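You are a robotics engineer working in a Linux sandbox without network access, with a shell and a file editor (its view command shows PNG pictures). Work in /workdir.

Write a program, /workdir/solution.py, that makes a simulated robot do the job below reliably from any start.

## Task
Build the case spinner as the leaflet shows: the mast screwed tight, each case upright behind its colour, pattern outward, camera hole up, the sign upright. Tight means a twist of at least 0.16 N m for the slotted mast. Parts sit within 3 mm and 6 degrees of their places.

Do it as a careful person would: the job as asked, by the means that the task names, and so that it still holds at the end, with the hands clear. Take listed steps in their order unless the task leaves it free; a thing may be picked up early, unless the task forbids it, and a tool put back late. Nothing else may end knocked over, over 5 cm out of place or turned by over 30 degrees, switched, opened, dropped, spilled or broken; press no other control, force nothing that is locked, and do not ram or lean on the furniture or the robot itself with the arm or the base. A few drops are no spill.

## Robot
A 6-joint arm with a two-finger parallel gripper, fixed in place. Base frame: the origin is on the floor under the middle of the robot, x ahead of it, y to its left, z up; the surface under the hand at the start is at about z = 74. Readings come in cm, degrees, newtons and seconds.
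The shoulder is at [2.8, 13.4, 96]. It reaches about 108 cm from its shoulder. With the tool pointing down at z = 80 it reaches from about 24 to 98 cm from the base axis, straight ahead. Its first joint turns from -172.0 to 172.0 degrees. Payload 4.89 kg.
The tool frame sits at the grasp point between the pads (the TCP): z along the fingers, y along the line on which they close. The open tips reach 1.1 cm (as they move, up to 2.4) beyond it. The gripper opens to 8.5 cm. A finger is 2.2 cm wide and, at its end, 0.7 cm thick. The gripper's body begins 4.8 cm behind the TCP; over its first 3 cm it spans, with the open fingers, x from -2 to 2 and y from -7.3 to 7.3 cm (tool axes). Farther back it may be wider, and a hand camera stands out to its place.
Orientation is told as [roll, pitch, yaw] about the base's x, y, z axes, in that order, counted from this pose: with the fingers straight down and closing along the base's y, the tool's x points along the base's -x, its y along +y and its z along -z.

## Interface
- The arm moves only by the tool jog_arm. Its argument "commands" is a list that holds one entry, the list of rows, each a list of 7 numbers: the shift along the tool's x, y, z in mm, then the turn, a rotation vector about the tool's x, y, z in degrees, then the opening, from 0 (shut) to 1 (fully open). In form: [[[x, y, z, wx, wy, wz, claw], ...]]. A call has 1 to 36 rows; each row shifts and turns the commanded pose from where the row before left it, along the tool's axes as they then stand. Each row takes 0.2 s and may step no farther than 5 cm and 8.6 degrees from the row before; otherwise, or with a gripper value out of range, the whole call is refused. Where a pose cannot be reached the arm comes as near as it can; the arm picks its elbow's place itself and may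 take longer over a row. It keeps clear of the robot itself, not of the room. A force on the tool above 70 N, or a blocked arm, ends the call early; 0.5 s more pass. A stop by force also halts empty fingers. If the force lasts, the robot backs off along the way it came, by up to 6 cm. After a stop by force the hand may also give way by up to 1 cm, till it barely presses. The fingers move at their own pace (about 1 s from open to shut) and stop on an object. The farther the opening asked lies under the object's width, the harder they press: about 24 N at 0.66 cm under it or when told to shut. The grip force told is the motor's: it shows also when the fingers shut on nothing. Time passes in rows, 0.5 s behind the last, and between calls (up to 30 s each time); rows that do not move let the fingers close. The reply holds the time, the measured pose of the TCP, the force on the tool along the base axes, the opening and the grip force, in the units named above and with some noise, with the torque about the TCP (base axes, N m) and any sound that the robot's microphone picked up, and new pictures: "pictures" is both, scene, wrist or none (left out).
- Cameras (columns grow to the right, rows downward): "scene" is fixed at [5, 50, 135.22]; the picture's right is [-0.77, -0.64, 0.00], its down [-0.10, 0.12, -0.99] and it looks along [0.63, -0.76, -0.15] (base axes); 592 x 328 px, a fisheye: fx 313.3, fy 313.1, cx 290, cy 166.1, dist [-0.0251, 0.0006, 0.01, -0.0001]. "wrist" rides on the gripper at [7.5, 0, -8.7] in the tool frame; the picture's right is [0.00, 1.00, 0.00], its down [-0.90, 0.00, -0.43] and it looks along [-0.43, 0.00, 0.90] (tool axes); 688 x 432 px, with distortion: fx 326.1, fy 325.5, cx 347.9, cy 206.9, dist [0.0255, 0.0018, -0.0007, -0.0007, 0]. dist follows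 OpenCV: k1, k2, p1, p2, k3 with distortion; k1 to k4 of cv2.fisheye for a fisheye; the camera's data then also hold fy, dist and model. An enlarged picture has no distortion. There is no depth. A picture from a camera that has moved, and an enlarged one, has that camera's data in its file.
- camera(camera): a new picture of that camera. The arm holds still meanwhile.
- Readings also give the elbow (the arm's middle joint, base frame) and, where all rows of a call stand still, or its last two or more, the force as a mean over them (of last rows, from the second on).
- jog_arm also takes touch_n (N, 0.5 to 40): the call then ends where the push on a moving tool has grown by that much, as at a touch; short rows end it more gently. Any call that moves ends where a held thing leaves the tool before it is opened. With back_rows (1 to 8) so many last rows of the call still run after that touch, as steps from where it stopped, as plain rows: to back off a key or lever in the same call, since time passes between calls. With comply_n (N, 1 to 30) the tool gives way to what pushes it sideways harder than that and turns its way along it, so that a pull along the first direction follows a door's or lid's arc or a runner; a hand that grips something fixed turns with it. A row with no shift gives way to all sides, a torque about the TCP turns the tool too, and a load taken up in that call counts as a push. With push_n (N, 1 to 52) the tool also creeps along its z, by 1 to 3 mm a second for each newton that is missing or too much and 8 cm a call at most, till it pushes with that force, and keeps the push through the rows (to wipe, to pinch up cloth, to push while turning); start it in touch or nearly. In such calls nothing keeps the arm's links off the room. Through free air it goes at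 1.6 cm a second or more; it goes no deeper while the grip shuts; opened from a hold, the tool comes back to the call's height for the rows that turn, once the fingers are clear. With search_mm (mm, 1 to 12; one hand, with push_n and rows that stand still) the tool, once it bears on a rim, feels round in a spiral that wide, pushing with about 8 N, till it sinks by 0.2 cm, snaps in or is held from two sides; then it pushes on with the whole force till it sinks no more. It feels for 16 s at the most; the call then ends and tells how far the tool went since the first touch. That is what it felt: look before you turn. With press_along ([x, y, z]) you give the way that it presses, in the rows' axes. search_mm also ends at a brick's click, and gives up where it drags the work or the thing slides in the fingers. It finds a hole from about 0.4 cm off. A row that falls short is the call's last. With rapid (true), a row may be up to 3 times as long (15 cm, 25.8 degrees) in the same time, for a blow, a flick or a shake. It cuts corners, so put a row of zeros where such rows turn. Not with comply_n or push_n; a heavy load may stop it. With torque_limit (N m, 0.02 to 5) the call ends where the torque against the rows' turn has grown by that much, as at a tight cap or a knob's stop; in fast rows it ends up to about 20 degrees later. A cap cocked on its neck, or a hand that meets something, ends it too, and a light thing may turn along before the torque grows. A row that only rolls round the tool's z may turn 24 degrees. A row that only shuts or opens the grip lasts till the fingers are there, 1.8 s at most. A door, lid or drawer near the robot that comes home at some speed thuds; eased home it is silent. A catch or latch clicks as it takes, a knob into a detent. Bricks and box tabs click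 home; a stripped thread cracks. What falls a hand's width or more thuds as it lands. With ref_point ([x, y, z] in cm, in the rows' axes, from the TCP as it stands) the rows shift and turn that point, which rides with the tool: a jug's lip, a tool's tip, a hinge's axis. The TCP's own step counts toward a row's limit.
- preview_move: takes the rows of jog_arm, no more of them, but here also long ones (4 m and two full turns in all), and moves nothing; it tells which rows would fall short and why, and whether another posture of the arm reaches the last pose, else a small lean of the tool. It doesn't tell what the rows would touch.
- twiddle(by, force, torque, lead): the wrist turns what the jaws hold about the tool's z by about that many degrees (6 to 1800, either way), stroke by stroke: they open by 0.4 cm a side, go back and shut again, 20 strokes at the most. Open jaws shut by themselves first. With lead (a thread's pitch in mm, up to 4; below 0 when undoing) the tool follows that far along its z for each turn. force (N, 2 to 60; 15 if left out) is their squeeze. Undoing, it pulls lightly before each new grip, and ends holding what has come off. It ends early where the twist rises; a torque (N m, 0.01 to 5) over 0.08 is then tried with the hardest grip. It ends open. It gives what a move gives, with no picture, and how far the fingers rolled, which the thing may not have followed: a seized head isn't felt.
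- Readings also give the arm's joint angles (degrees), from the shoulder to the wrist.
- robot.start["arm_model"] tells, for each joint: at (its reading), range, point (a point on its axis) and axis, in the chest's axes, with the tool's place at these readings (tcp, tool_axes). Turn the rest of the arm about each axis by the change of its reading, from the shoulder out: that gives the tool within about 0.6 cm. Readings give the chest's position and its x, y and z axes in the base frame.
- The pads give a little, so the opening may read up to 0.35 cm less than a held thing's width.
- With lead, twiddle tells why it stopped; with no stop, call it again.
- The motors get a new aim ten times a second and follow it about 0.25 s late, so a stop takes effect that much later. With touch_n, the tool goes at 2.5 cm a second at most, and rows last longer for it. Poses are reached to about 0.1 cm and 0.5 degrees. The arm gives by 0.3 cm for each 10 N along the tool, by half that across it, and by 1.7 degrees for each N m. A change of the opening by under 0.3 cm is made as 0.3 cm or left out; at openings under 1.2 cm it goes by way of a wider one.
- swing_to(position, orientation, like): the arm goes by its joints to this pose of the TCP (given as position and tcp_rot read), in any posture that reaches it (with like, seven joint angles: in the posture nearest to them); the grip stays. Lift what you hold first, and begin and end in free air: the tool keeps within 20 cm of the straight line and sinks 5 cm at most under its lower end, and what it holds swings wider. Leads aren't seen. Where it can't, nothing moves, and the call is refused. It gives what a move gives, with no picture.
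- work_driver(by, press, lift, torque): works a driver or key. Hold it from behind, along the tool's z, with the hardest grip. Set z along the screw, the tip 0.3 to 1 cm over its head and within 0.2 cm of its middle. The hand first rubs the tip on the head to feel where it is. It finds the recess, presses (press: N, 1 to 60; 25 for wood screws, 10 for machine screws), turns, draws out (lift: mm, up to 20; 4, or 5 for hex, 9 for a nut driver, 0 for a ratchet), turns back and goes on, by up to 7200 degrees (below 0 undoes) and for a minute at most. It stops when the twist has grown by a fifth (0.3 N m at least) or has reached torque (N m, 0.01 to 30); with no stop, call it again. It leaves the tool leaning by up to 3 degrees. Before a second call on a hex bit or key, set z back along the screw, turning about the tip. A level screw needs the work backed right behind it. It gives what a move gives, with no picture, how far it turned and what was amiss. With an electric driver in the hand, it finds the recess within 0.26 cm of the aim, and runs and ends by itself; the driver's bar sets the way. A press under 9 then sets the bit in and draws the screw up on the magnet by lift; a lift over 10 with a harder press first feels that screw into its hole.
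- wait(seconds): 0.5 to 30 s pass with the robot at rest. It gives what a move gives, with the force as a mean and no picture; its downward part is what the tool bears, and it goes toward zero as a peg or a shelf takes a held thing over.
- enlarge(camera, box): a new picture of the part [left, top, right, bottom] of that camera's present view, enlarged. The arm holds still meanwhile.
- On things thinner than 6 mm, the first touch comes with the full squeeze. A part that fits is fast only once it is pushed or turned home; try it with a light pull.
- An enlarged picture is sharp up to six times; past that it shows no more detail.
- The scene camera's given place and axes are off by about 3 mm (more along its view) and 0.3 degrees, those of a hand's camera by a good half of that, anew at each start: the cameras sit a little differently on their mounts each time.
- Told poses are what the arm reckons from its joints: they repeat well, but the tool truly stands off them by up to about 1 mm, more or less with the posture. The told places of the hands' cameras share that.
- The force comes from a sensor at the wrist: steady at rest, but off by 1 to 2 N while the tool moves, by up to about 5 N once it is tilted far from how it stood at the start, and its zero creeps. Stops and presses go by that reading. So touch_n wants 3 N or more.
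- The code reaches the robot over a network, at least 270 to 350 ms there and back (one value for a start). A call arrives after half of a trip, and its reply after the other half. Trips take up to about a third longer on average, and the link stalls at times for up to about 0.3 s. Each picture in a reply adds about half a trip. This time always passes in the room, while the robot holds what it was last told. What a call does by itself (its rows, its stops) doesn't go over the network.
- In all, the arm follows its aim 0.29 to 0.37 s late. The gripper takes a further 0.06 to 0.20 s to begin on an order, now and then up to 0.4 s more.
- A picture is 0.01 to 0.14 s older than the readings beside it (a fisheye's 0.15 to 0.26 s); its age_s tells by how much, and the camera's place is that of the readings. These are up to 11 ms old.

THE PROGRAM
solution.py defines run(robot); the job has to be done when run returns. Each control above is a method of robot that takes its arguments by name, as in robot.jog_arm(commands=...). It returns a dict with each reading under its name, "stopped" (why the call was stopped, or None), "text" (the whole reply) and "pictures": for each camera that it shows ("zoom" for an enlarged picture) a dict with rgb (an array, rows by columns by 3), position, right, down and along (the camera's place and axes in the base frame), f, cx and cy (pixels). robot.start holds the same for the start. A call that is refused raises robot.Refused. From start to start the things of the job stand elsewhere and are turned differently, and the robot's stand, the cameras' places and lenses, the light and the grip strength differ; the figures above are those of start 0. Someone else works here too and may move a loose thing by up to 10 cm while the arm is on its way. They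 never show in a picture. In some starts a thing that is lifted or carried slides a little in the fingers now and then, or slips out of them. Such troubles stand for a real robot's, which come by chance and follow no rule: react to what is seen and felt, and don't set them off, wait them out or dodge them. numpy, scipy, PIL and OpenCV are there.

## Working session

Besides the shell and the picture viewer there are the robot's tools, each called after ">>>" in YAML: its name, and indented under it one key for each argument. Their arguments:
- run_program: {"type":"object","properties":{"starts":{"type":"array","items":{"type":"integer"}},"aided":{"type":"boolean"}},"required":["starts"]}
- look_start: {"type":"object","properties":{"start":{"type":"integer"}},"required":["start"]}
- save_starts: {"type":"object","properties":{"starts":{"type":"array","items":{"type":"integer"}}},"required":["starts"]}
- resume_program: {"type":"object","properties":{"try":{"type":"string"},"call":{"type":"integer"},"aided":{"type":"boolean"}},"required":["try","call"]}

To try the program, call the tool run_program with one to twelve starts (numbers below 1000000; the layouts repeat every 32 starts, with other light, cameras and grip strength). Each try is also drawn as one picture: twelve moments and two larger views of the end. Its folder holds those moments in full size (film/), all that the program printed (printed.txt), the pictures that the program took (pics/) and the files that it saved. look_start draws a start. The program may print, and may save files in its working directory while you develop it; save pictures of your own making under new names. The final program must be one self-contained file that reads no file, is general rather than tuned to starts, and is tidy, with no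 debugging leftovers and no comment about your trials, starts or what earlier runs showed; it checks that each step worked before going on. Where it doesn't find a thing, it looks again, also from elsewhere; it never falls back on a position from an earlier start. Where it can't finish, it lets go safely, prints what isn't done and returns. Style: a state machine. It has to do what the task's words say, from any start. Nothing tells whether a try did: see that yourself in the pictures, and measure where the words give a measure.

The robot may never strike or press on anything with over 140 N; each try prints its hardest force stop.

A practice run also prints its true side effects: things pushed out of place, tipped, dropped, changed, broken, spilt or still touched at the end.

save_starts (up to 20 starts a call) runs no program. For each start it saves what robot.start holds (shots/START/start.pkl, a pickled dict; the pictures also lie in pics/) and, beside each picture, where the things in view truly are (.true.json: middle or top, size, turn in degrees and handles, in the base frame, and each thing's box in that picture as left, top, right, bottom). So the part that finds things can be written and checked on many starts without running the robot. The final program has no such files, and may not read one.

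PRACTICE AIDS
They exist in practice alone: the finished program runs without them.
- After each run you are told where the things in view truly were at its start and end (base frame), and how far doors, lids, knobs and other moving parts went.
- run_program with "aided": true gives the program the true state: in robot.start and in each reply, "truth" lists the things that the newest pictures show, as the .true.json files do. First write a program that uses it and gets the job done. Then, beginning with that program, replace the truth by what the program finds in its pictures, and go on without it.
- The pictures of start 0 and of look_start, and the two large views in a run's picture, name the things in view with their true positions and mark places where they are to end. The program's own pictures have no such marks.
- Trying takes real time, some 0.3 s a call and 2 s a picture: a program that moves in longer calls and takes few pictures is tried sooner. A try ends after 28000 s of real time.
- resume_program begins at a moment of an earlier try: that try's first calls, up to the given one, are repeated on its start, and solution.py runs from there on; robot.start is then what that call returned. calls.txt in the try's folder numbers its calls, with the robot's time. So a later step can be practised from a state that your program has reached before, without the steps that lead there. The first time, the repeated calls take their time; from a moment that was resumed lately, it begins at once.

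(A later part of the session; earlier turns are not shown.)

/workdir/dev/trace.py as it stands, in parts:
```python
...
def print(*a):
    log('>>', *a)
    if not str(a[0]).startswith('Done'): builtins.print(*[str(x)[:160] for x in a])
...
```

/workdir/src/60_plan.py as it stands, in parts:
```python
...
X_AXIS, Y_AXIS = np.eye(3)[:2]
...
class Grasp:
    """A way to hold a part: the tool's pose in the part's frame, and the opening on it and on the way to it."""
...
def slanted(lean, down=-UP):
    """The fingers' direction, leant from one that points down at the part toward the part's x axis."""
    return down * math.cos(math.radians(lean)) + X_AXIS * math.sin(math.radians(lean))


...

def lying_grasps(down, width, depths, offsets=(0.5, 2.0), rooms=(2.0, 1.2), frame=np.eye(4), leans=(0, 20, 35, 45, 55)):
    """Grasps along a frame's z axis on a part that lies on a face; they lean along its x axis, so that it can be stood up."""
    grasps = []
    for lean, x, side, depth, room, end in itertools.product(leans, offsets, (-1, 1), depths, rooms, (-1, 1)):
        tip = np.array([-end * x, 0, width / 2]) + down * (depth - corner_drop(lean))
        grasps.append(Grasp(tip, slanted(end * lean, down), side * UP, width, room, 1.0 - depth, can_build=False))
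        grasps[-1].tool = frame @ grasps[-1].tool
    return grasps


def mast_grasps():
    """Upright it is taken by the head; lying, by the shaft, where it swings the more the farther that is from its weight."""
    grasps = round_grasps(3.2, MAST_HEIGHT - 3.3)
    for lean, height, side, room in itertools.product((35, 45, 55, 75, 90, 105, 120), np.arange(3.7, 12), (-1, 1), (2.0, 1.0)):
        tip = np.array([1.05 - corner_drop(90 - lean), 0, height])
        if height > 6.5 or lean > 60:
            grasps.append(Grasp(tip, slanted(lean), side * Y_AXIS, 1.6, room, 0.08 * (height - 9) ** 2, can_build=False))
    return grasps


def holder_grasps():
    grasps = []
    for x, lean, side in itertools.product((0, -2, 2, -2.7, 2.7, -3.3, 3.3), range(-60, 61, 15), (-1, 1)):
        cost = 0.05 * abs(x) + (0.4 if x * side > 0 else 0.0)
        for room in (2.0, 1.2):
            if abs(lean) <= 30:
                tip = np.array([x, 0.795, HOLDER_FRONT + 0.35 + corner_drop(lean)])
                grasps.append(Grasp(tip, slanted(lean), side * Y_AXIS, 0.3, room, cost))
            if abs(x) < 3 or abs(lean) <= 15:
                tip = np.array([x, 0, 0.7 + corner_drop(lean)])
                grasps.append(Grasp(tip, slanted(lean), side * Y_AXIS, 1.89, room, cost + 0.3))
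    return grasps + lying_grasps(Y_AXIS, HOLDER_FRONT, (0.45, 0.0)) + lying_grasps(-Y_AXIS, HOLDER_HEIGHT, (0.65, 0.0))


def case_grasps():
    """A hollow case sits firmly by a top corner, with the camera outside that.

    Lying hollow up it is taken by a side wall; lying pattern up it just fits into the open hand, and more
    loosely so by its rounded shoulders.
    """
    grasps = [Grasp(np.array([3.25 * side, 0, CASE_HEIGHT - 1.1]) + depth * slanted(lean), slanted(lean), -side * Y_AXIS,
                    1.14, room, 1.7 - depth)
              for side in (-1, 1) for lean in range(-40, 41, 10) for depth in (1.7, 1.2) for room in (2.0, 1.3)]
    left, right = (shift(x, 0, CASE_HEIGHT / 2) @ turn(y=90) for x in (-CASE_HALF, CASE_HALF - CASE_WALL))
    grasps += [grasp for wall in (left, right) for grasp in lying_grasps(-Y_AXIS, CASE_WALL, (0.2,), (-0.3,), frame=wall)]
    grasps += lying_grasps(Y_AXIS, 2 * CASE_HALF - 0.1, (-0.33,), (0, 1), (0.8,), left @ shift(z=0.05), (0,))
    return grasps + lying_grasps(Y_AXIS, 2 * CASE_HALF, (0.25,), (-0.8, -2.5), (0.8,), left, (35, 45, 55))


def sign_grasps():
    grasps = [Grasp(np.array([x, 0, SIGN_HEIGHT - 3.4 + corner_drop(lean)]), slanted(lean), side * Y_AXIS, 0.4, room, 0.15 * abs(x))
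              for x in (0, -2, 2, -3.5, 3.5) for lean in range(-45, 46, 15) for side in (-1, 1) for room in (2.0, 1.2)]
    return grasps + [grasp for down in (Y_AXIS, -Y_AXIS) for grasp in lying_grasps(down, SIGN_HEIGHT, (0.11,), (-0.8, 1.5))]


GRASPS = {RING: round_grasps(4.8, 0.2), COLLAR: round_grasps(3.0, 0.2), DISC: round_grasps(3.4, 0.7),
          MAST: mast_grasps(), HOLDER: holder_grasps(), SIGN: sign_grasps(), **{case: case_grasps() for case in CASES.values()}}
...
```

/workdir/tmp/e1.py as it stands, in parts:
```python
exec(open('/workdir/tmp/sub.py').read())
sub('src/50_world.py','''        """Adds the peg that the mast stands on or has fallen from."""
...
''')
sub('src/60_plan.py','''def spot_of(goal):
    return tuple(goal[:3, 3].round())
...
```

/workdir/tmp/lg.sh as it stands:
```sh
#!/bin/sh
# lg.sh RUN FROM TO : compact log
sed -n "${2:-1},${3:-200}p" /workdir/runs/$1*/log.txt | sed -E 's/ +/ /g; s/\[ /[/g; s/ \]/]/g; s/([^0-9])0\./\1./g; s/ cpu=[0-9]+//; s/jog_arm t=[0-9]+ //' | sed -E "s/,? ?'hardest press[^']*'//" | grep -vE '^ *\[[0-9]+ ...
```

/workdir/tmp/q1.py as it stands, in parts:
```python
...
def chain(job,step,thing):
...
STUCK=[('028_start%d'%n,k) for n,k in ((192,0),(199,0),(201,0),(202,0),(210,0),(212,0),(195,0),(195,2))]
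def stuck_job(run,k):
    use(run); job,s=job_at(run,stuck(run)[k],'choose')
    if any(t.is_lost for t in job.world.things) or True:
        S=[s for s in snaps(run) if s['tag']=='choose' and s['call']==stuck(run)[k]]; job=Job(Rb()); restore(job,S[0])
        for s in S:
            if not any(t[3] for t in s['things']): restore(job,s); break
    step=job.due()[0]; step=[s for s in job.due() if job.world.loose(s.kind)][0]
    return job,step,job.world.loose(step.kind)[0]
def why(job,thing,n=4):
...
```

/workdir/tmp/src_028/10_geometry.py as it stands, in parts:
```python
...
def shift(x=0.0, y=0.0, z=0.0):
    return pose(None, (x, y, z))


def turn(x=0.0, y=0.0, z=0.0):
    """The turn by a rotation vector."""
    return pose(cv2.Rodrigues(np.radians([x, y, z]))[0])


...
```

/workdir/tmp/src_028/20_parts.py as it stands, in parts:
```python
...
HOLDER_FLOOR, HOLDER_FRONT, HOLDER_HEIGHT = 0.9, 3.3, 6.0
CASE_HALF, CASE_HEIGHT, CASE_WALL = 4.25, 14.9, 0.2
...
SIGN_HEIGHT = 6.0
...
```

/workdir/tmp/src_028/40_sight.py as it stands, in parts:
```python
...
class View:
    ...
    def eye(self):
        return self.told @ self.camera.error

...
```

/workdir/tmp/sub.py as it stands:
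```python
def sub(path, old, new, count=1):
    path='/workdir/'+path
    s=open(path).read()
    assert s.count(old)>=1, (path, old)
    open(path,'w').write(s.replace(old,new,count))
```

View /workdir/tmp/a.png

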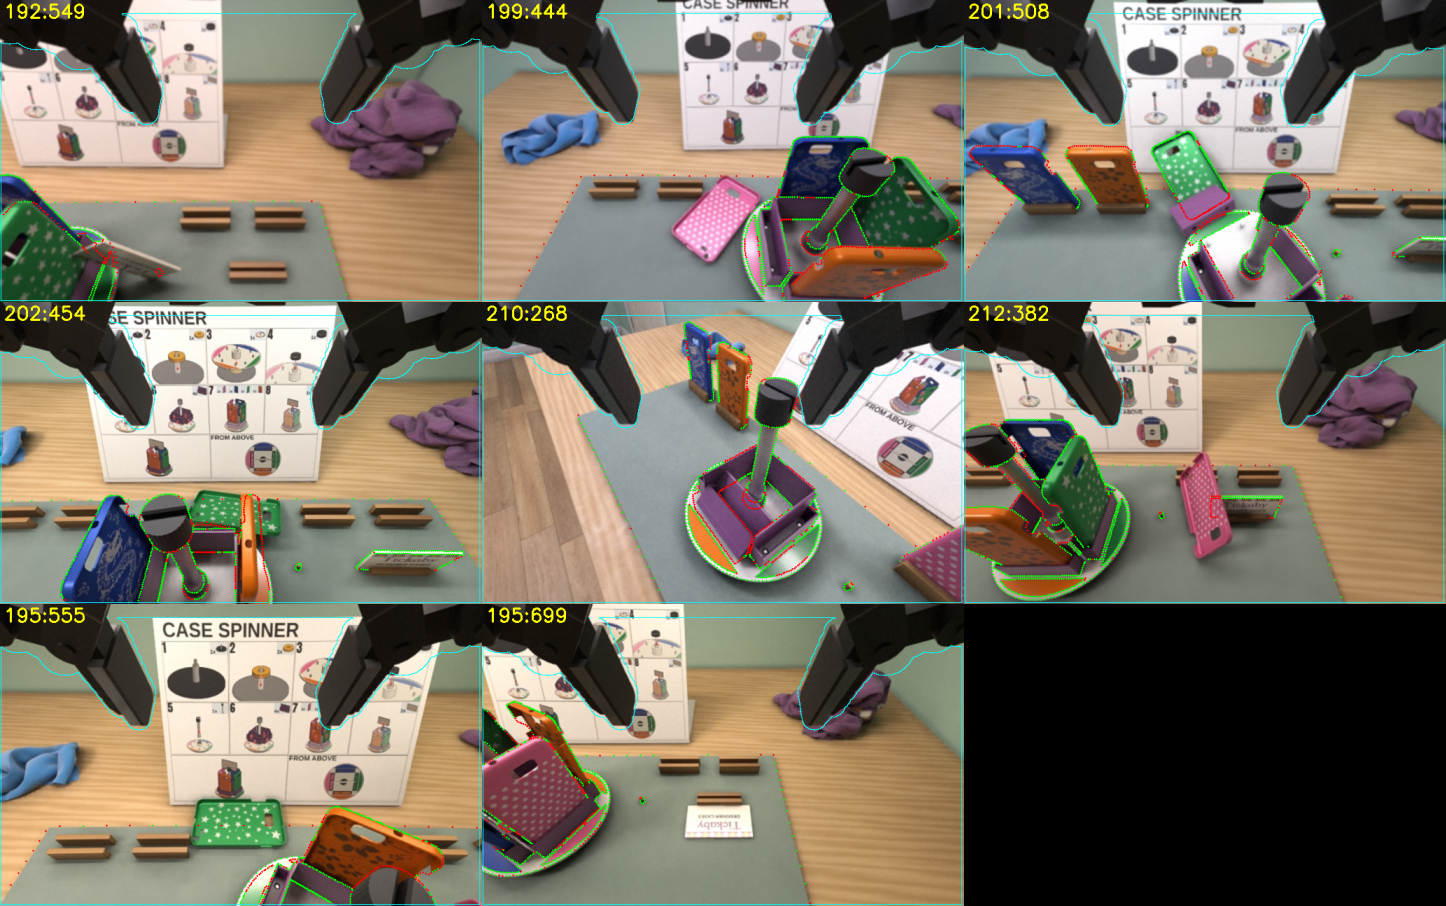

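```bash
cd /workdir && cat tmp/p2.py && cat > tmp/e2.py <<'EOF'
exec(open('/workdir/tmp/sub.py').read())
sub('src/60_plan.py','''def mast_grasps():''','''def edge_grasps(spots, width, depth):
    """Grasps on both faces of a part that has fallen any way round; a spot on its edge is (x, z, the lean that leads inward)."""
    return [Grasp(np.array([x, 0, z]) + depth * slanted(inward + lean), slanted(inward + lean), side * Y_AXIS, width, room, 1.0, False)
            for (x, z, inward), lean, side, room in itertools.product(spots, range(-45, 46, 15), (-1, 1), (2.0, 1.2))]


def corner_spots(half, bottom, top):
    return [(side * half, z, -side * inward) for side in (-1, 1) for z, inward in ((top, 45), (bottom, 135))]


def mast_grasps():''')
sub('src/60_plan.py','''    return grasps + lying_grasps(Y_AXIS, HOLDER_FRONT, (0.45, 0.0))''','''    grasps += edge_grasps(corner_spots(3.6, 0.8, 2.5) + [(0, 0.5, 180)], 1.89, 1.7)
    return grasps + lying_grasps(Y_AXIS, HOLDER_FRONT, (0.45, 0.0))''')
sub('src/60_plan.py','''    Lying hollow up it is taken by a side wall; lying''','''    Lying hollow up it is taken by a wall; lying''')
sub('src/60_plan.py','''    left, right = (shift(x, 0, CASE_HEIGHT / 2) @ turn(y=90) for x in (-CASE_HALF, CASE_HALF - CASE_WALL))
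    grasps += [grasp for wall in (left, right) for grasp in lying_grasps(-Y_AXIS, CASE_WALL, (0.2,), (-0.3,), frame=wall)]
''','''    grasps += edge_grasps(corner_spots(3.25, 1.1, CASE_HEIGHT - 1.1) + [(-3.6, 6.5, 90), (3.6, 6.5, -90)], 1.14, 1.7)
    left, right = (shift(x, 0, CASE_HEIGHT / 2) @ turn(y=90) for x in (-CASE_HALF, CASE_HALF - CASE_WALL))
    walls = [(shift(z=-down) @ wall, 0.15 * down) for wall in (left, right) for down in (0, 2.4, 4.8)]
    walls += [(shift(x, 0, z), 1.0) for x in (-1.8, 1.8) for z in (0, CASE_HEIGHT - CASE_WALL)]
    for wall, cost in walls:
        grasps += lying_grasps(-Y_AXIS, CASE_WALL, (0.2,), (-0.3,), frame=wall, cost=cost)
''')
sub('src/60_plan.py','''frame=np.eye(4), leans=(0, 20, 35, 45, 55)):''','''frame=np.eye(4), leans=(0, 20, 35, 45, 55), cost=0.0):''')
sub('src/60_plan.py','''width, room, 1.0 - depth, can_build=False))''','''width, room, cost + 1.0 - depth, can_build=False))''')
sub('src/60_plan.py','''    return grasps + [grasp for down in (Y_AXIS, -Y_AXIS) for grasp in lying_grasps(down, SIGN_HEIGHT''','''    grasps += edge_grasps(corner_spots(4.6, 0.9, SIGN_HEIGHT - 0.9) + [(0, 0.5, 180)], 0.4, 2.0)
    return grasps + [grasp for down in (Y_AXIS, -Y_AXIS) for grasp in lying_grasps(down, SIGN_HEIGHT''')
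EOF
python tmp/e2.py && cat > tmp/u6.py <<'EOF'
exec(open('/workdir/tmp/q1.py').read())
print({k.name:len(v) for k,v in GRASPS.items()})
for i,(run,k) in enumerate(STUCK):
    if len(sys.argv)>1 and str(i) not in sys.argv[1:]: continue
    job,step,thing=stuck_job(run,k); print(i,run,k,thing.kind.name,thing.rest); why(job,thing,3); chain(job,step,thing)
EOF
OMP_NUM_THREADS=1 python tmp/u6.py
```

```text
exec(open('/workdir/tmp/rv.py').read().split("if __name__")[0])
def job_real(run,call,tag):
    Rb.start=pickle.load(open(f"/workdir/shots/{run.split('start')[1]}/start.pkl",'rb')); return job_at(run,call,tag)[0]
def play(job,n=6):
    out=[]; job.is_in_doubt=False; K=job.arm.kinematics
    for i in range(n):
        t0=time.process_time()
        try: s=job.choose()
        except Trouble as e: out.append('!!'+str(e)); break
        if s is not State.REACH: break
        p=job.plan; th=p.thing; g=p.grasp; a=angle_between((th.pose@g.tool)[:3,2],-UP); b=angle_between((p.goal@g.tool)[:3,2],-UP)
        try: r=len(job.planner.route(shift(z=LIFT)@th.pose@g.tool,job.above_goal(False)@g.tool,g.width,th,g))
        except Trouble: r='!!route'
        th.pose=p.goal; out.append(f"{'STEP' if job.step else th.rest[-9:]} c{p.cost:.1f} {a:.0f}>{b:.0f} r{r} {time.process_time()-t0:.0f}s")
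        if job.step: break
    return ' | '.join(out)
if __name__=='__main__':
    rng=np.random.default_rng(int(sys.argv[1]))
    print(play(job_real('017_start130',384,'choose')))
    for i in range(int(sys.argv[2])):
        run,call,tag=(('017_start130',384,'choose'),('017_start137',344,'choose'))[i%2]
        job=job_real(run,call,tag); W=job.world; th=W.the(CASES['blue'])
        if i%4>1:
            st=[s for s in job.steps if s.kind is th.kind][0]; job.accept(st,Thing(th.kind,st.seats()[0])); W.things.remove(th); W.things.append(st.part); th=W.the(SIGN)
        while True:
            xy=W.the(MAT).middle[:2]+rng.uniform((-15,-35),(8,35)); rest=rng.choice(['on its back','on its front']); yaw=rng.uniform(0,360)
            th.pose=shift(*xy,74.8)@turn(z=yaw)@th.kind.rests[rest]
            if all(o.distance(carry(th.pose,th.kind.body)).min()>0.1 for o in W.things if o is not th and o.kind is not MAT): break
        r=play(job); ('!!' in r or r.count('|')>1) and print(th.kind.name[-4:],(xy-W.the(FOOT).middle[:2]).round(),rest[7:],round(yaw),r,flush=True)
{'ring': 48, 'collar': 48, 'disc': 48, 'mast': 264, 'holder': 804, 'sign': 440, 'blue case': 672, 'pink case': 672, 'orange case': 672, 'green case': 672}
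0 028_start192 0 sign on its back
  reachable 80
    -0.0 mat 6.0 [2.9, -2.0, 3.0] [45.0, 5.0, 87.0]
    -0.0 mat 6.0 [2.9, -2.0, 3.0] [45.0, 5.0, 87.0]
    -0.0 mat 6.0 [2.9, -2.0, 3.0] [45.0, 5.0, -93.0]
NONE
1 028_start199 0 pink case on its front
  reachable 304
    0.34 self 0.2 [-4.2, 2.3, 1.2] [-29.0, -33.0, 145.0]
    0.34 self 0.2 [-4.2, 2.3, 1.2] [-29.0, -33.0, -35.0]
    0.34 self 0.2 [4.2, 2.3, 3.6] [-29.0, -33.0, 145.0]
detour c=6.5 on its front [-30.  25.  53.] -> on its left end [81. 46. 79.] [ -1. -55.  -1.] tcp [-0.7  2.5  0.1] 0.2 2.2 0.3s
detour c=3.3 on its left end [30. -0. 89.] -> upright [81. 26. 75.] [ 60.  -0. -90.] tcp [ 4.   0.  14.2] 1.14 3.1 0.1s
final c=0.5 upright [ 0. -0. 90.] -> upright [69. 12. 78.] [-0.  0. -0.] tcp [ 3.2  0.  14.6] 1.14 3.1 0.0s
2 028_start201 0 holder on its front
  reachable 32
    -1.2 orange case 6.0 [1.9, 1.5, 3.0] [-51.0, -10.0, 131.0]
    -1.2 orange case 6.0 [1.9, 1.5, 3.0] [-51.0, -10.0, -49.0]
    -1.21 orange case 6.0 [3.4, 2.1, 3.0] [-51.0, -10.0, 131.0]
NONE
3 028_start202 0 green case on its front
  reachable 68
    0.34 self 0.2 [4.2, 2.3, 3.6] [48.0, 12.0, -108.0]
    0.34 self 0.2 [4.2, 2.3, 3.6] [48.0, 12.0, 72.0]
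    0.34 self 0.2 [4.2, 2.3, 1.2] [48.0, 12.0, -108.0]
detour c=5.7 on its front [ -2. -12.  -8.] -> on its left end [86. 46. 79.] [ -0. -55. 180.] tcp [2.9 2.5 0.1] 0.2 2.2 0.3s
detour c=3.8 on its left end [30. -0. 90.] -> upright [86. 26. 75.] [ 60.   0. -90.] tcp [ 4.   0.  14.2] 1.14 3.1 0.1s
final c=0.8 upright [10.  0. 90.] -> upright [80.  6. 78.] [-10.   0. -90.] tcp [ 3.4  0.  14.6] 1.14 3.1 0.0s
4 028_start210 0 holder on its front
  reachable 104
    -0.12 disc 6.0 [3.1, 2.2, 3.0] [41.0, -48.0, -70.0]
    -0.12 disc 6.0 [3.1, 2.2, 3.0] [41.0, -48.0, 110.0]
    -0.13 disc 6.0 [-1.2, 2.2, 3.0] [-23.0, -54.0, -100.0]
NONE
5 028_start212 0 pink case on its left end
  reachable 178
    0.97 self 1.1 [4.1, 0.0, 13.8] [31.0, -1.0, -164.0]
    0.97 self 1.1 [4.1, 0.0, 13.8] [31.0, -1.0, 16.0]
    0.97 self 1.1 [4.0, 0.0, 14.0] [35.0, -17.0, -168.0]
detour c=3.9 on its left end [ 37. -48.   3.] -> upright [ 91. -16.  75.] [-45.  -0.  90.] tcp [ 3.8  0.  14.4] 1.14 3.1 0.1s
final c=1.0 upright [-10.  -0. -90.] -> upright [80. 22. 78.] [ -0. -10.  -0.] tcp [ 3.4  0.  14.6] 1.14 3.1 0.0s
6 028_start195 0 green case on its front
  reachable 264
    0.2 self 0.2 [1.5, 2.3, 0.1] [-0.0, 0.0, -0.0]
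    0.2 self 0.2 [2.1, 2.3, 0.1] [-0.0, 0.0, -0.0]
    0.2 self 0.2 [2.1, 2.3, 14.8] [-0.0, 0.0, -0.0]
detour c=6.6 on its front [-0.  0. -0.] -> on its front [50. 49. 75.] [-0. -0. 60.] tcp [1.5 2.3 0.1] 0.2 2.2 3.0s
detour c=4.7 on its front [ 23.  39. -30.] -> upright [ 76. -21.  75.] [  0. -45.   0.] tcp [4.1 2.3 8.9] 0.2 2.2 0.3s
final c=0.5 upright [  0.  -0. -90.] -> upright [67. 16. 78.] [ -0.   0. -29.] tcp [ 3.2  0.  14.6] 1.14 3.1 0.0s
7 028_start195 2 sign on its back
  reachable 80
    -0.65 rack 6.0 [-2.9, -2.0, 3.0] [45.0, 0.0, -90.0]
    -0.65 rack 6.0 [-2.9, -2.0, 3.0] [45.0, 0.0, -90.0]
    -0.65 rack 6.0 [-2.9, -2.0, 3.0] [45.0, 0.0, 90.0]
NONE
```

```bash
cd /workdir && for r in 028_start208 028_start214 028_start195; do echo == $r; grep -n "DETOUR\|height" runs/$r/log.txt | awk '/DETOUR/{if(l)print l; l=$0; next} /height/{l=l" "$3}END{print l}' | sed -E 's/ +/ /g; s/plan DETOUR//' | cut -c1-260; done
```

```text
== 028_start208
 4.15 4.12 -0.25 -0.05 -0.05 0.49 -0.22 -0.07 -0.15
250:  holder cost=2.6 from [73.27 -2.4 75.72] on its front att=[ 21.51 27.62 -37.92] to att=[ -0. -55. -0.] tcp=[1.61 1.57 3. ] w=6.0 open=8.0 0.04 -0.01 -0.02 0.07 0.10
389:  pink case cost=4.4 from [78.75 27.87 76.44] on its front att=[-45.11 -1.41 92.57] to att=[ -0.06 -55. -0.06] tcp=[4.15 2.48 8.58] w=0.2 open=2.2
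405:  pink case cost=4.6 from [78.77 27.98 76.31] on its front att=[-44.71 -3.07 92.74] to att=[ -0.04 -55. -0.05] tcp=[4.15 2.48 8.58] w=0.2 open=1.4
421:  pink case cost=5.6 from [78.79 27.93 76.2 ] on its front att=[-54.12 -5.23 92. ] to att=[ -0.05 -45. -0.06] tcp=[4.15 2.35 8.92] w=0.2 open=2.2
437:  pink case cost=5.7 from [78.76 27.95 76.19] on its front att=[-54.14 -5.89 91.82] to att=[ -0.04 -45. -0.05] tcp=[4.15 2.35 8.92] w=0.2 open=1.4
453:  pink case cost=7.0 from [78.77 27.95 76.4 ] on its front att=[-45.2 -1.34 93.25] to att=[ -0.06 -55. -0.06] tcp=[4.15 2.48 8.58] w=0.2 open=2.2
469:  pink case cost=7.0 from [78.77 27.91 76.12] on its front att=[-53.53 -6.67 91.46] to att=[ -0.04 -45. -0.05] tcp=[4.15 2.35 8.92] w=0.2 open=2.2 2.29 2.25 2.24 2.25 1.65 1.62 2.23 2.26 1.83 1.80 2.25 2.28 2.15 2.16 -0.18
534:  pink case cost=8.0 from [ 71.43 -22.53 75.33] on its front att=[-17.5 30.31 30. ] to att=[ -0.06 -55. -0.06] tcp=[-4.15 2.48 8.58] w=0.2 open=2.2 2.32 2.34 2.33 2.34 2.30 2.37 2.34 2.35 1.81 1.82 2.31 2.35 2.21 2.21 -0.04
598:  pink case cost=7.8 from [71.43 -8.53 75.34] on its front att=[ 17.5 30.31 -30. ] to att=[ -0.04 -55. -0.05] tcp=[-4.15 2.48 8.58] w=0.2 open=1.4 2.31 2.30 2.29 2.30 -0.10 0.06
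== 028_start214
 0.03 -0.07 -0.06 0.51 -0.10 -0.03 -0.05 -0.04 0.11 0.05 0.09
294:  blue case cost=5.0 from [63.33 47.21 75.35] on its front att=[ -1. -45. 178.73] to att=[ 0.07 -45. 0.08] tcp=[4.15 2.35 8.92] w=0.2 open=2.2 1.66 1.66 2.32 2.34 1.83 1.84 2.29 2.34 2.23 2.23 2.33 2.33 2.31 2.32 -0.05
358:  blue case cost=4.5 from [ 54.68 -12.33 75.37] on its front att=[ 22.5 38.97 -30. ] to att=[ -0.08 -45. -0.11] tcp=[-4.15 2.35 8.92] w=0.2 open=2.2 -0.07 0.06 1.47 1.46 0.07 0.56
== 028_start195
 0.00 -0.06 -0.05
70:  mast cost=1.7 from [68.14 -3.98 76.21] lying att=[ 5.53 -16.25 18.4 ] to att=[ -8.6 -14.9 -30. ] tcp=[-1.66 0. 10.05] w=1.6 open=3.6 -0.02
86:  mast cost=1.7 from [58.47 -6.51 76.18] lying att=[ 16.4 28.41 -30. ] to att=[ 27.5 -47.63 30. ] tcp=[-1.63 0. 11.14] w=1.6 open=3.6 -0.02 0.46 -0.08 -0.02 0.57 0.61 0.24 -0.09
316:  blue case cost=5.0 from [66.94 38.48 75.35] on its front att=[ 10.42 -43.77 13.38] to att=[ 0.02 -45. -179.97] tcp=[4.15 2.35 8.92] w=0.2 open=2.2 0.03 -0.07
355:  pink case cost=4.7 from [56.8 -3.89 75.36] on its front att=[ 41.35 -17.76 -113.25] to att=[ -0.21 -45. -0.26] tcp=[4.15 2.35 8.92] w=0.2 open=2.2 1.65 1.62 2.28 2.29 -0.10 0.08
406:  orange case cost=4.5 from [70.53 21.11 79.61] on its front att=[ -2.3 -22.7 -133.83] to att=[ -0.21 -45. -0.26] tcp=[4.15 2.35 8.92] w=0.2 open=2.2 -0.03 0.41
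463:  green case cost=5.1 from [80.39 19.98 75.2 ] on its front att=[-35.61 1.26 89.95] to att=[-17.5 30.31 30. ] tcp=[-4.15 2.48 6.32] w=0.2 open=2.2 -0.23
480:  green case cost=4.9 from [60.44 35.49 75.37] on its front att=[ 22.5 -38.97 30. ] to att=[ 0.02 -45. -179.97] tcp=[-4.15 2.35 8.92] w=0.2 open=2.2
499:  green case cost=5.1 from [60.9 30.84 75.35] on its front att=[ 10.47 -33.4 17.4 ] to att=[ -0.08 -55. -180.08] tcp=[-4.15 2.48 8.58] w=0.2 open=2.2 0.07 0.14
```

```bash
cd /workdir && sh tmp/lg.sh 028_start214 296 358 200; echo; sh tmp/lg.sh 028_start208 389 404 200
```

```text
 fit[362] blue case SEATED s=.91 n=189 d=[. -.08 -.02] r=[-.1 -.1 -.4] err [.25 .13 -.11] dyaw -.3 tilt 89.8/180
 at pick: err [.23 .13 -.05] dyaw -.2 tilt 90.0/180
TAKE call=362 t=966
 [365] p=[62.0, 43.02, 77.66] F=[-2.0, -.8, -1.4] w=2.24 
 fit[366] blue case AT_HAND s=.79 n=114 d=[-.01 .06 .01] r=[.1 -. -.1] err [.23 .14 -.01] dyaw -.3 tilt 90.1/180
 width .17
LOWER call=370 t=994
 grip[371] w=.17 firm .74 d=[. -.02 -.02] r=[.6 -.4 .7] | slid .73 d=[.09 -.04 -.14] r=[.1 -.7 .1] | true [.03 -.13 -.21] tilt 90
 [373] p=[73.78, -6.28, 85.27] F=[-2.0, -.7, -1.4] w=.17 stopped in row 31: TOUCH 
 height 1.66 off=[.08 .17]
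 grip[374] w=.17 firm .67 d=[.07 -.02 -.01] r=[.8 -.2 .8] | slid .75 d=[-.09 -.02 -.36] r=[.4 -.4 .1] | true [.04 -.07 -.2] tilt 90
 height 1.66 off=[.06 .13]
 grip[376] w=.17 firm .74 d=[.01 -.02 -.02] r=[.7 -.3 .8] | slid .74 d=[.09 -.04 -.16] r=[.2 -.6 .] | true [.08 -.07 -.24] tilt 90
 [378] p=[73.59, -6.36, 85.89] F=[-2.1, -1.1, -1.0] w=.17 stopped in row 27: TOUCH 
 height 2.32 off=[-.07 .07]
 grip[379] w=.17 firm .74 d=[.02 -.01 -.01] r=[.8 -.2 .6] | slid .76 d=[.12 -.04 -.21] r=[-. -.6 -.5] | true [.05 -.13 -.23] tilt 90
 height 2.34 off=[-.09 .09]
 grip[381] w=.17 firm .74 d=[.01 -.01 -.02] r=[.7 -.3 .7] | slid .74 d=[.08 -.04 -.15] r=[.1 -.5 .] | true [.06 -.14 -.23] tilt 90
 grip[383] w=.17 firm .74 d=[.01 -.02 -.02] r=[.6 -.3 .7] | slid .74 d=[.08 -.06 -.19] r=[-.2 -.4 -.1] | true [.05 -.14 -.14] tilt 90
 [385] p=[73.88, -6.39, 85.41] F=[-2.4, -.8, -1.5] w=.17 stopped in row 30: TOUCH 
 height 1.83 off=[.19 .06]
 grip[386] w=.17 firm .63 d=[.09 -. -.01] r=[1. -. .8] | slid .82 d=[-.16 -.05 -.44] r=[.1 .1 .2] | true [.04 -.08 -.23] tilt 91
 height 1.84 off=[.18 .04]
 grip[388] w=.17 firm .74 d=[.02 -.01 -.02] r=[.8 -.2 .7] | slid .75 d=[.07 -.03 -.17] r=[.2 -.1 .1] | true [.08 -.08 -.19] tilt 91
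 grip[390] w=.17 firm .74 d=[.02 -.01 -.02] r=[.7 -.2 .7] | slid .76 d=[.08 -.03 -.14] r=[.2 -.3 .1] | true [.02 -.16 -.19] tilt 91
 [392] p=[73.54, -6.34, 85.88] F=[-1.6, -.7, -1.2] w=.17 stopped in row 28: TOUCH 
 height 2.29 off=[-.15 .09]
 grip[393] w=.17 firm .75 d=[.03 . -.02] r=[.9 -.2 .5] | slid .77 d=[.06 -.07 -.23] r=[-.2 .2 -.3] | true [.01 -.13 -.19] tilt 91
 height 2.34 off=[-.14 .09]
 grip[395] w=.17 firm .74 d=[.03 -. -.02] r=[.8 -.2 .6] | slid .76 d=[.08 -.03 -.14] r=[.2 -.2 .] | true [.05 -.11 -.16] tilt 91
 grip[397] w=.17 firm .74 d=[.03 -.01 -.02] r=[.7 -.2 .6] | slid .75 d=[.08 -.05 -.18] r=[-.1 -.1 -.1] | true [.12 -.12 -.21] tilt 91
 [399] p=[74.09, -6.32, 85.79] F=[-1.5, -.9, -1.0] w=.17 stopped in row 28: TOUCH 
 height 2.23 off=[.44 .12]
 grip[400] w=.17 firm .73 d=[. .02 -.03] r=[1.3 -.2 .6] | slid .75 d=[.02 -.06 -.24] r=[.1 .4 -.2] | true [.04 -.11 -.24] tilt 91
 height 2.23 off=[.43 .06]
 grip[402] w=.17 firm .74 d=[.03 -. -.02] r=[.8 -.2 .6] | slid .75 d=[.07 -.05 -.19] r=[-. . -.1] | true [.09 -.14 -.2] tilt 91
 grip[404] w=.17 firm .74 d=[.03 -. -.02] r=[.8 -.2 .6] | slid .76 d=[.07 -.03 -.15] r=[.2 -.2 .1] | true [.1 -.09 -.22] tilt 91
 [406] p=[73.32, -6.34, 85.88] F=[-2.1, -.7, -.8] w=.17 stopped in row 27: TOUCH 
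 height 2.33 off=[-.29 .07]
 grip[407] w=.17 firm .74 d=[.03 . -.02] r=[.9 -.2 .5] | slid .75 d=[.06 -.06 -.22] r=[-.1 .2 -.3] | true [.01 -.12 -.2] tilt 91
 height 2.33 off=[-.32 .07]
 grip[409] w=.17 firm .74 d=[.03 -. -.02] r=[.8 -.1 .6] | slid .76 d=[.07 -.03 -.15] r=[.2 -.1 .] | true [.09 -.12 -.21] tilt 91
 grip[411] w=.17 firm .74 d=[.03 -. -.02] r=[.7 -.1 .6] | slid .75 d=[.07 -.06 -.19] r=[-.2 .1 -.1] | true [.11 -.13 -.21] tilt 91
 [413] p=[74.3, -6.32, 85.87] F=[-1.6, -.2, -.2] w=.17 stopped in row 27: TOUCH 
 height 2.31 off=[.66 .09]
 grip[414] w=.17 firm .74 d=[.01 .01 -.02] r=[1.1 -.1 .5] | slid .76 d=[.01 -.07 -.23] r=[-.1 .5 -.2] | true [.05 -.14 -.26] tilt 91
 height 2.32 off=[.65 .09]
>> Trouble in state LOWER: the blue case does not go into its place
RECOVER call=415 t=1080
LOWER call=416 t=1087
 grip[417] w=.17 firm .74 d=[.03 . -.02] r=[.7 -.1 .5] | slid .76 d=[.05 -.05 -.19] r=[-.2 .2 -.2] | true [-.1 -.13 -.03] tilt 180
 grip[419] w=.17 firm .74 d=[.03 -. -.02] r=[.7 -.1 .6] | slid .76 d=[.05 -.03 -.15] r=[.1 . .] | true [-.07 -.14 -.1] tilt 179
 [421] p=[57.89, -9.44, 77.88] F=[.4, -.2, .6] w=.17 
 [422] p=[57.89, -9.44, 77.67] F=[.4, -.1, .5] w=.17 stopped in row 4: TOUCH 
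 height -.05 off=[.05 .07]
REVIEW call=425 t=1106
 fit[432] spinner ON_THE_POST s=.82 n=1261 d=[.01 -.03 .] r=[. -. -.1] err [.09 .08 1.91] dyaw .0 tilt .1/0
 plan DETOUR blue case cost=4.5 from [54.68 -12.33 75.37] on its front att=[22.5 38.97 -30.] to att=[-.08 -45. -.11] tcp=[-4.15 2.35 8.92] w=.2 open=2.2

 plan DETOUR pink case cost=4.4 from [78.75 27.87 76.44] on its front att=[-45.11 -1.41 92.57] to att=[-.06 -55. -.06] tcp=[4.15 2.48 8.58] w=.2 open=2.2
 fit[478] pink case SEATED s=.81 n=152 d=[. -.02 -.] r=[-. -. -.2] err [-.11 -.17 -.12] dyaw -.0 tilt 99.7/170
 at pick: err [-.11 -.17 -.11] dyaw -.1 tilt 99.7/170
TAKE call=478 t=1252
 [481] p=[74.73, 29.29, 78.69] F=[1.1, .7, -1.5] w=2.19 
 fit[482] pink case AT_HAND s=.40 n=105 d=[-.26 .01 -.05] r=[. 1.1 -.2] err [.01 -.21 -.1] dyaw 1.1 tilt 99.7/170
>> Trouble in state TAKE: the pink case is not between the fingers
RECOVER call=482 t=1263
SEARCH call=483 t=1267
 missing [] cam [.14 .01 -.09] [-.03 .02 -.14]
REVIEW call=490 t=1284
 fit[496] spinner ON_THE_POST s=.83 n=966 d=[-.04 .04 .] r=[-. . -.1] err [-.17 -.17 1.9] dyaw .3 tilt .1/0
```

```bash
cd /workdir && cat src/10_geometry.py | sed -n 1,143p | grep -v '^$' | head -130
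```

```text
"""Builds the phone case spinner that the leaflet shows.
The hand camera finds every part by fitting a model of its outline. A planner
picks a grasp that is in reach and clear of the other things both where the
part is taken and where it goes. A state machine takes the leaflet's steps in
their order and checks each one by eye before it goes on.
Lengths are in cm, angles in degrees, poses are 4 x 4 matrices in the base frame.
"""
import collections
import copy
import enum
import functools
import heapq
import itertools
import math
import cv2
import numpy as np
from scipy.linalg import block_diag
from scipy.spatial import ConvexHull
from scipy.spatial.transform import Rotation
UP = np.array([0.0, 0.0, 1.0])
class Trouble(Exception):
    """A step did not go as planned."""
# --------------------------------------------------------------------------
# Geometry
# --------------------------------------------------------------------------
def pose(axes=None, origin=(0, 0, 0)):
    matrix = np.eye(4)
    if axes is not None:
        matrix[:3, :3] = axes
    matrix[:3, 3] = origin
    return matrix
def shift(x=0.0, y=0.0, z=0.0):
    return pose(None, (x, y, z))
def turn(x=0.0, y=0.0, z=0.0):
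    """The turn by a rotation vector."""
    return pose(cv2.Rodrigues(np.radians([x, y, z]))[0])
def screw(six):
    """The pose of a shift followed by a rotation vector."""
    return shift(*six[:3]) @ turn(*six[3:])
def inverse(matrix):
    return pose(matrix[:3, :3].T, -matrix[:3, :3].T @ matrix[:3, 3])
def carry(matrix, points):
    return np.asarray(points, float) @ matrix[:3, :3].T + matrix[:3, 3]
def rotation_vector(axes):
    return Rotation.from_matrix(axes).as_rotvec(degrees=True)
def unit(vector):
    return vector / np.maximum(np.linalg.norm(vector, axis=-1, keepdims=True), 1e-9)
def angle_between(a, b):
    return math.degrees(math.acos(np.clip(unit(a) @ unit(b), -1, 1)))
def heading(vector):
    return math.degrees(math.atan2(vector[1], vector[0]))
def wrap(angle):
    return (angle + 180.0) % 360.0 - 180.0
def gap(a, b):
    """The distance and the angle between two poses."""
    return (np.linalg.norm(a[:3, 3] - b[:3, 3]),
            np.linalg.norm(rotation_vector(a[:3, :3].T @ b[:3, :3])))
def ramp(value, low, high):
    return np.clip((value - low) / (high - low), 0.0, 1.0)
class Solid:
    """A convex piece of a thing; for clearances it counts as a box or an upright cylinder."""
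    def __init__(self, points, paint=None, is_round=False, is_hard=True):
        points = np.asarray(points, float)
        hull = ConvexHull(points)
        self.points = points[hull.vertices]
        self.planes = np.unique(hull.equations.round(5), axis=0)
        self.centre = (points.max(0) + points.min(0)) / 2
        self.half = (points.max(0) - points.min(0)) / 2
        self.radius = np.linalg.norm(self.half)
        self.paint, self.is_round, self.is_hard = paint, is_round, is_hard
    def distance(self, points):
        beyond = np.abs(points - self.centre)
        if self.is_round:
            beyond = np.stack([np.hypot(beyond[..., 0], beyond[..., 1]), beyond[..., 2]], -1) - self.half[1:]
        else:
            beyond = beyond - self.half
        return np.linalg.norm(np.maximum(beyond, 0), axis=-1) + np.minimum(beyond.max(-1), 0)
    def entry(self, eye, rays):
        """How far along each ray it enters the solid; infinite where it misses."""
        slope = rays @ self.planes[:, :3].T
        slope[np.abs(slope) < 1e-9] = 1e-9
        along = -(self.planes[:, :3] @ eye + self.planes[:, 3]) / slope
        first = np.where(slope < 0, along, -np.inf).max(1)
        last = np.where(slope > 0, along, np.inf).min(1)
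        return np.where((first < last) & (last > 0), first, np.inf)
    def lattice(self, pitch):
        """Points that fill the solid."""
        lines = [np.linspace(-half, half, max(2, math.ceil(2 * half / pitch) + 1)) for half in self.half]
        points = np.array(list(itertools.product(*lines)))
        if self.is_round:
            flat = np.hypot(points[:, 0], points[:, 1])
            points[:, :2] *= np.minimum(1, self.half[0] / np.maximum(flat, 1e-6))[:, None]
        return points + self.centre
def box(x, y, z, paint=None, **options):
    return Solid(list(itertools.product(x, y, z)), paint, **options)
def lathe(profile, paint=None, sides=36, **options):
    """A round solid from (radius, height) pairs."""
    angles = np.linspace(0, 2 * math.pi, sides, endpoint=False)
    points = [(r * math.cos(a), r * math.sin(a), z) for r, z in profile for a in angles]
    return Solid(points, paint, is_round=True, **options)
```

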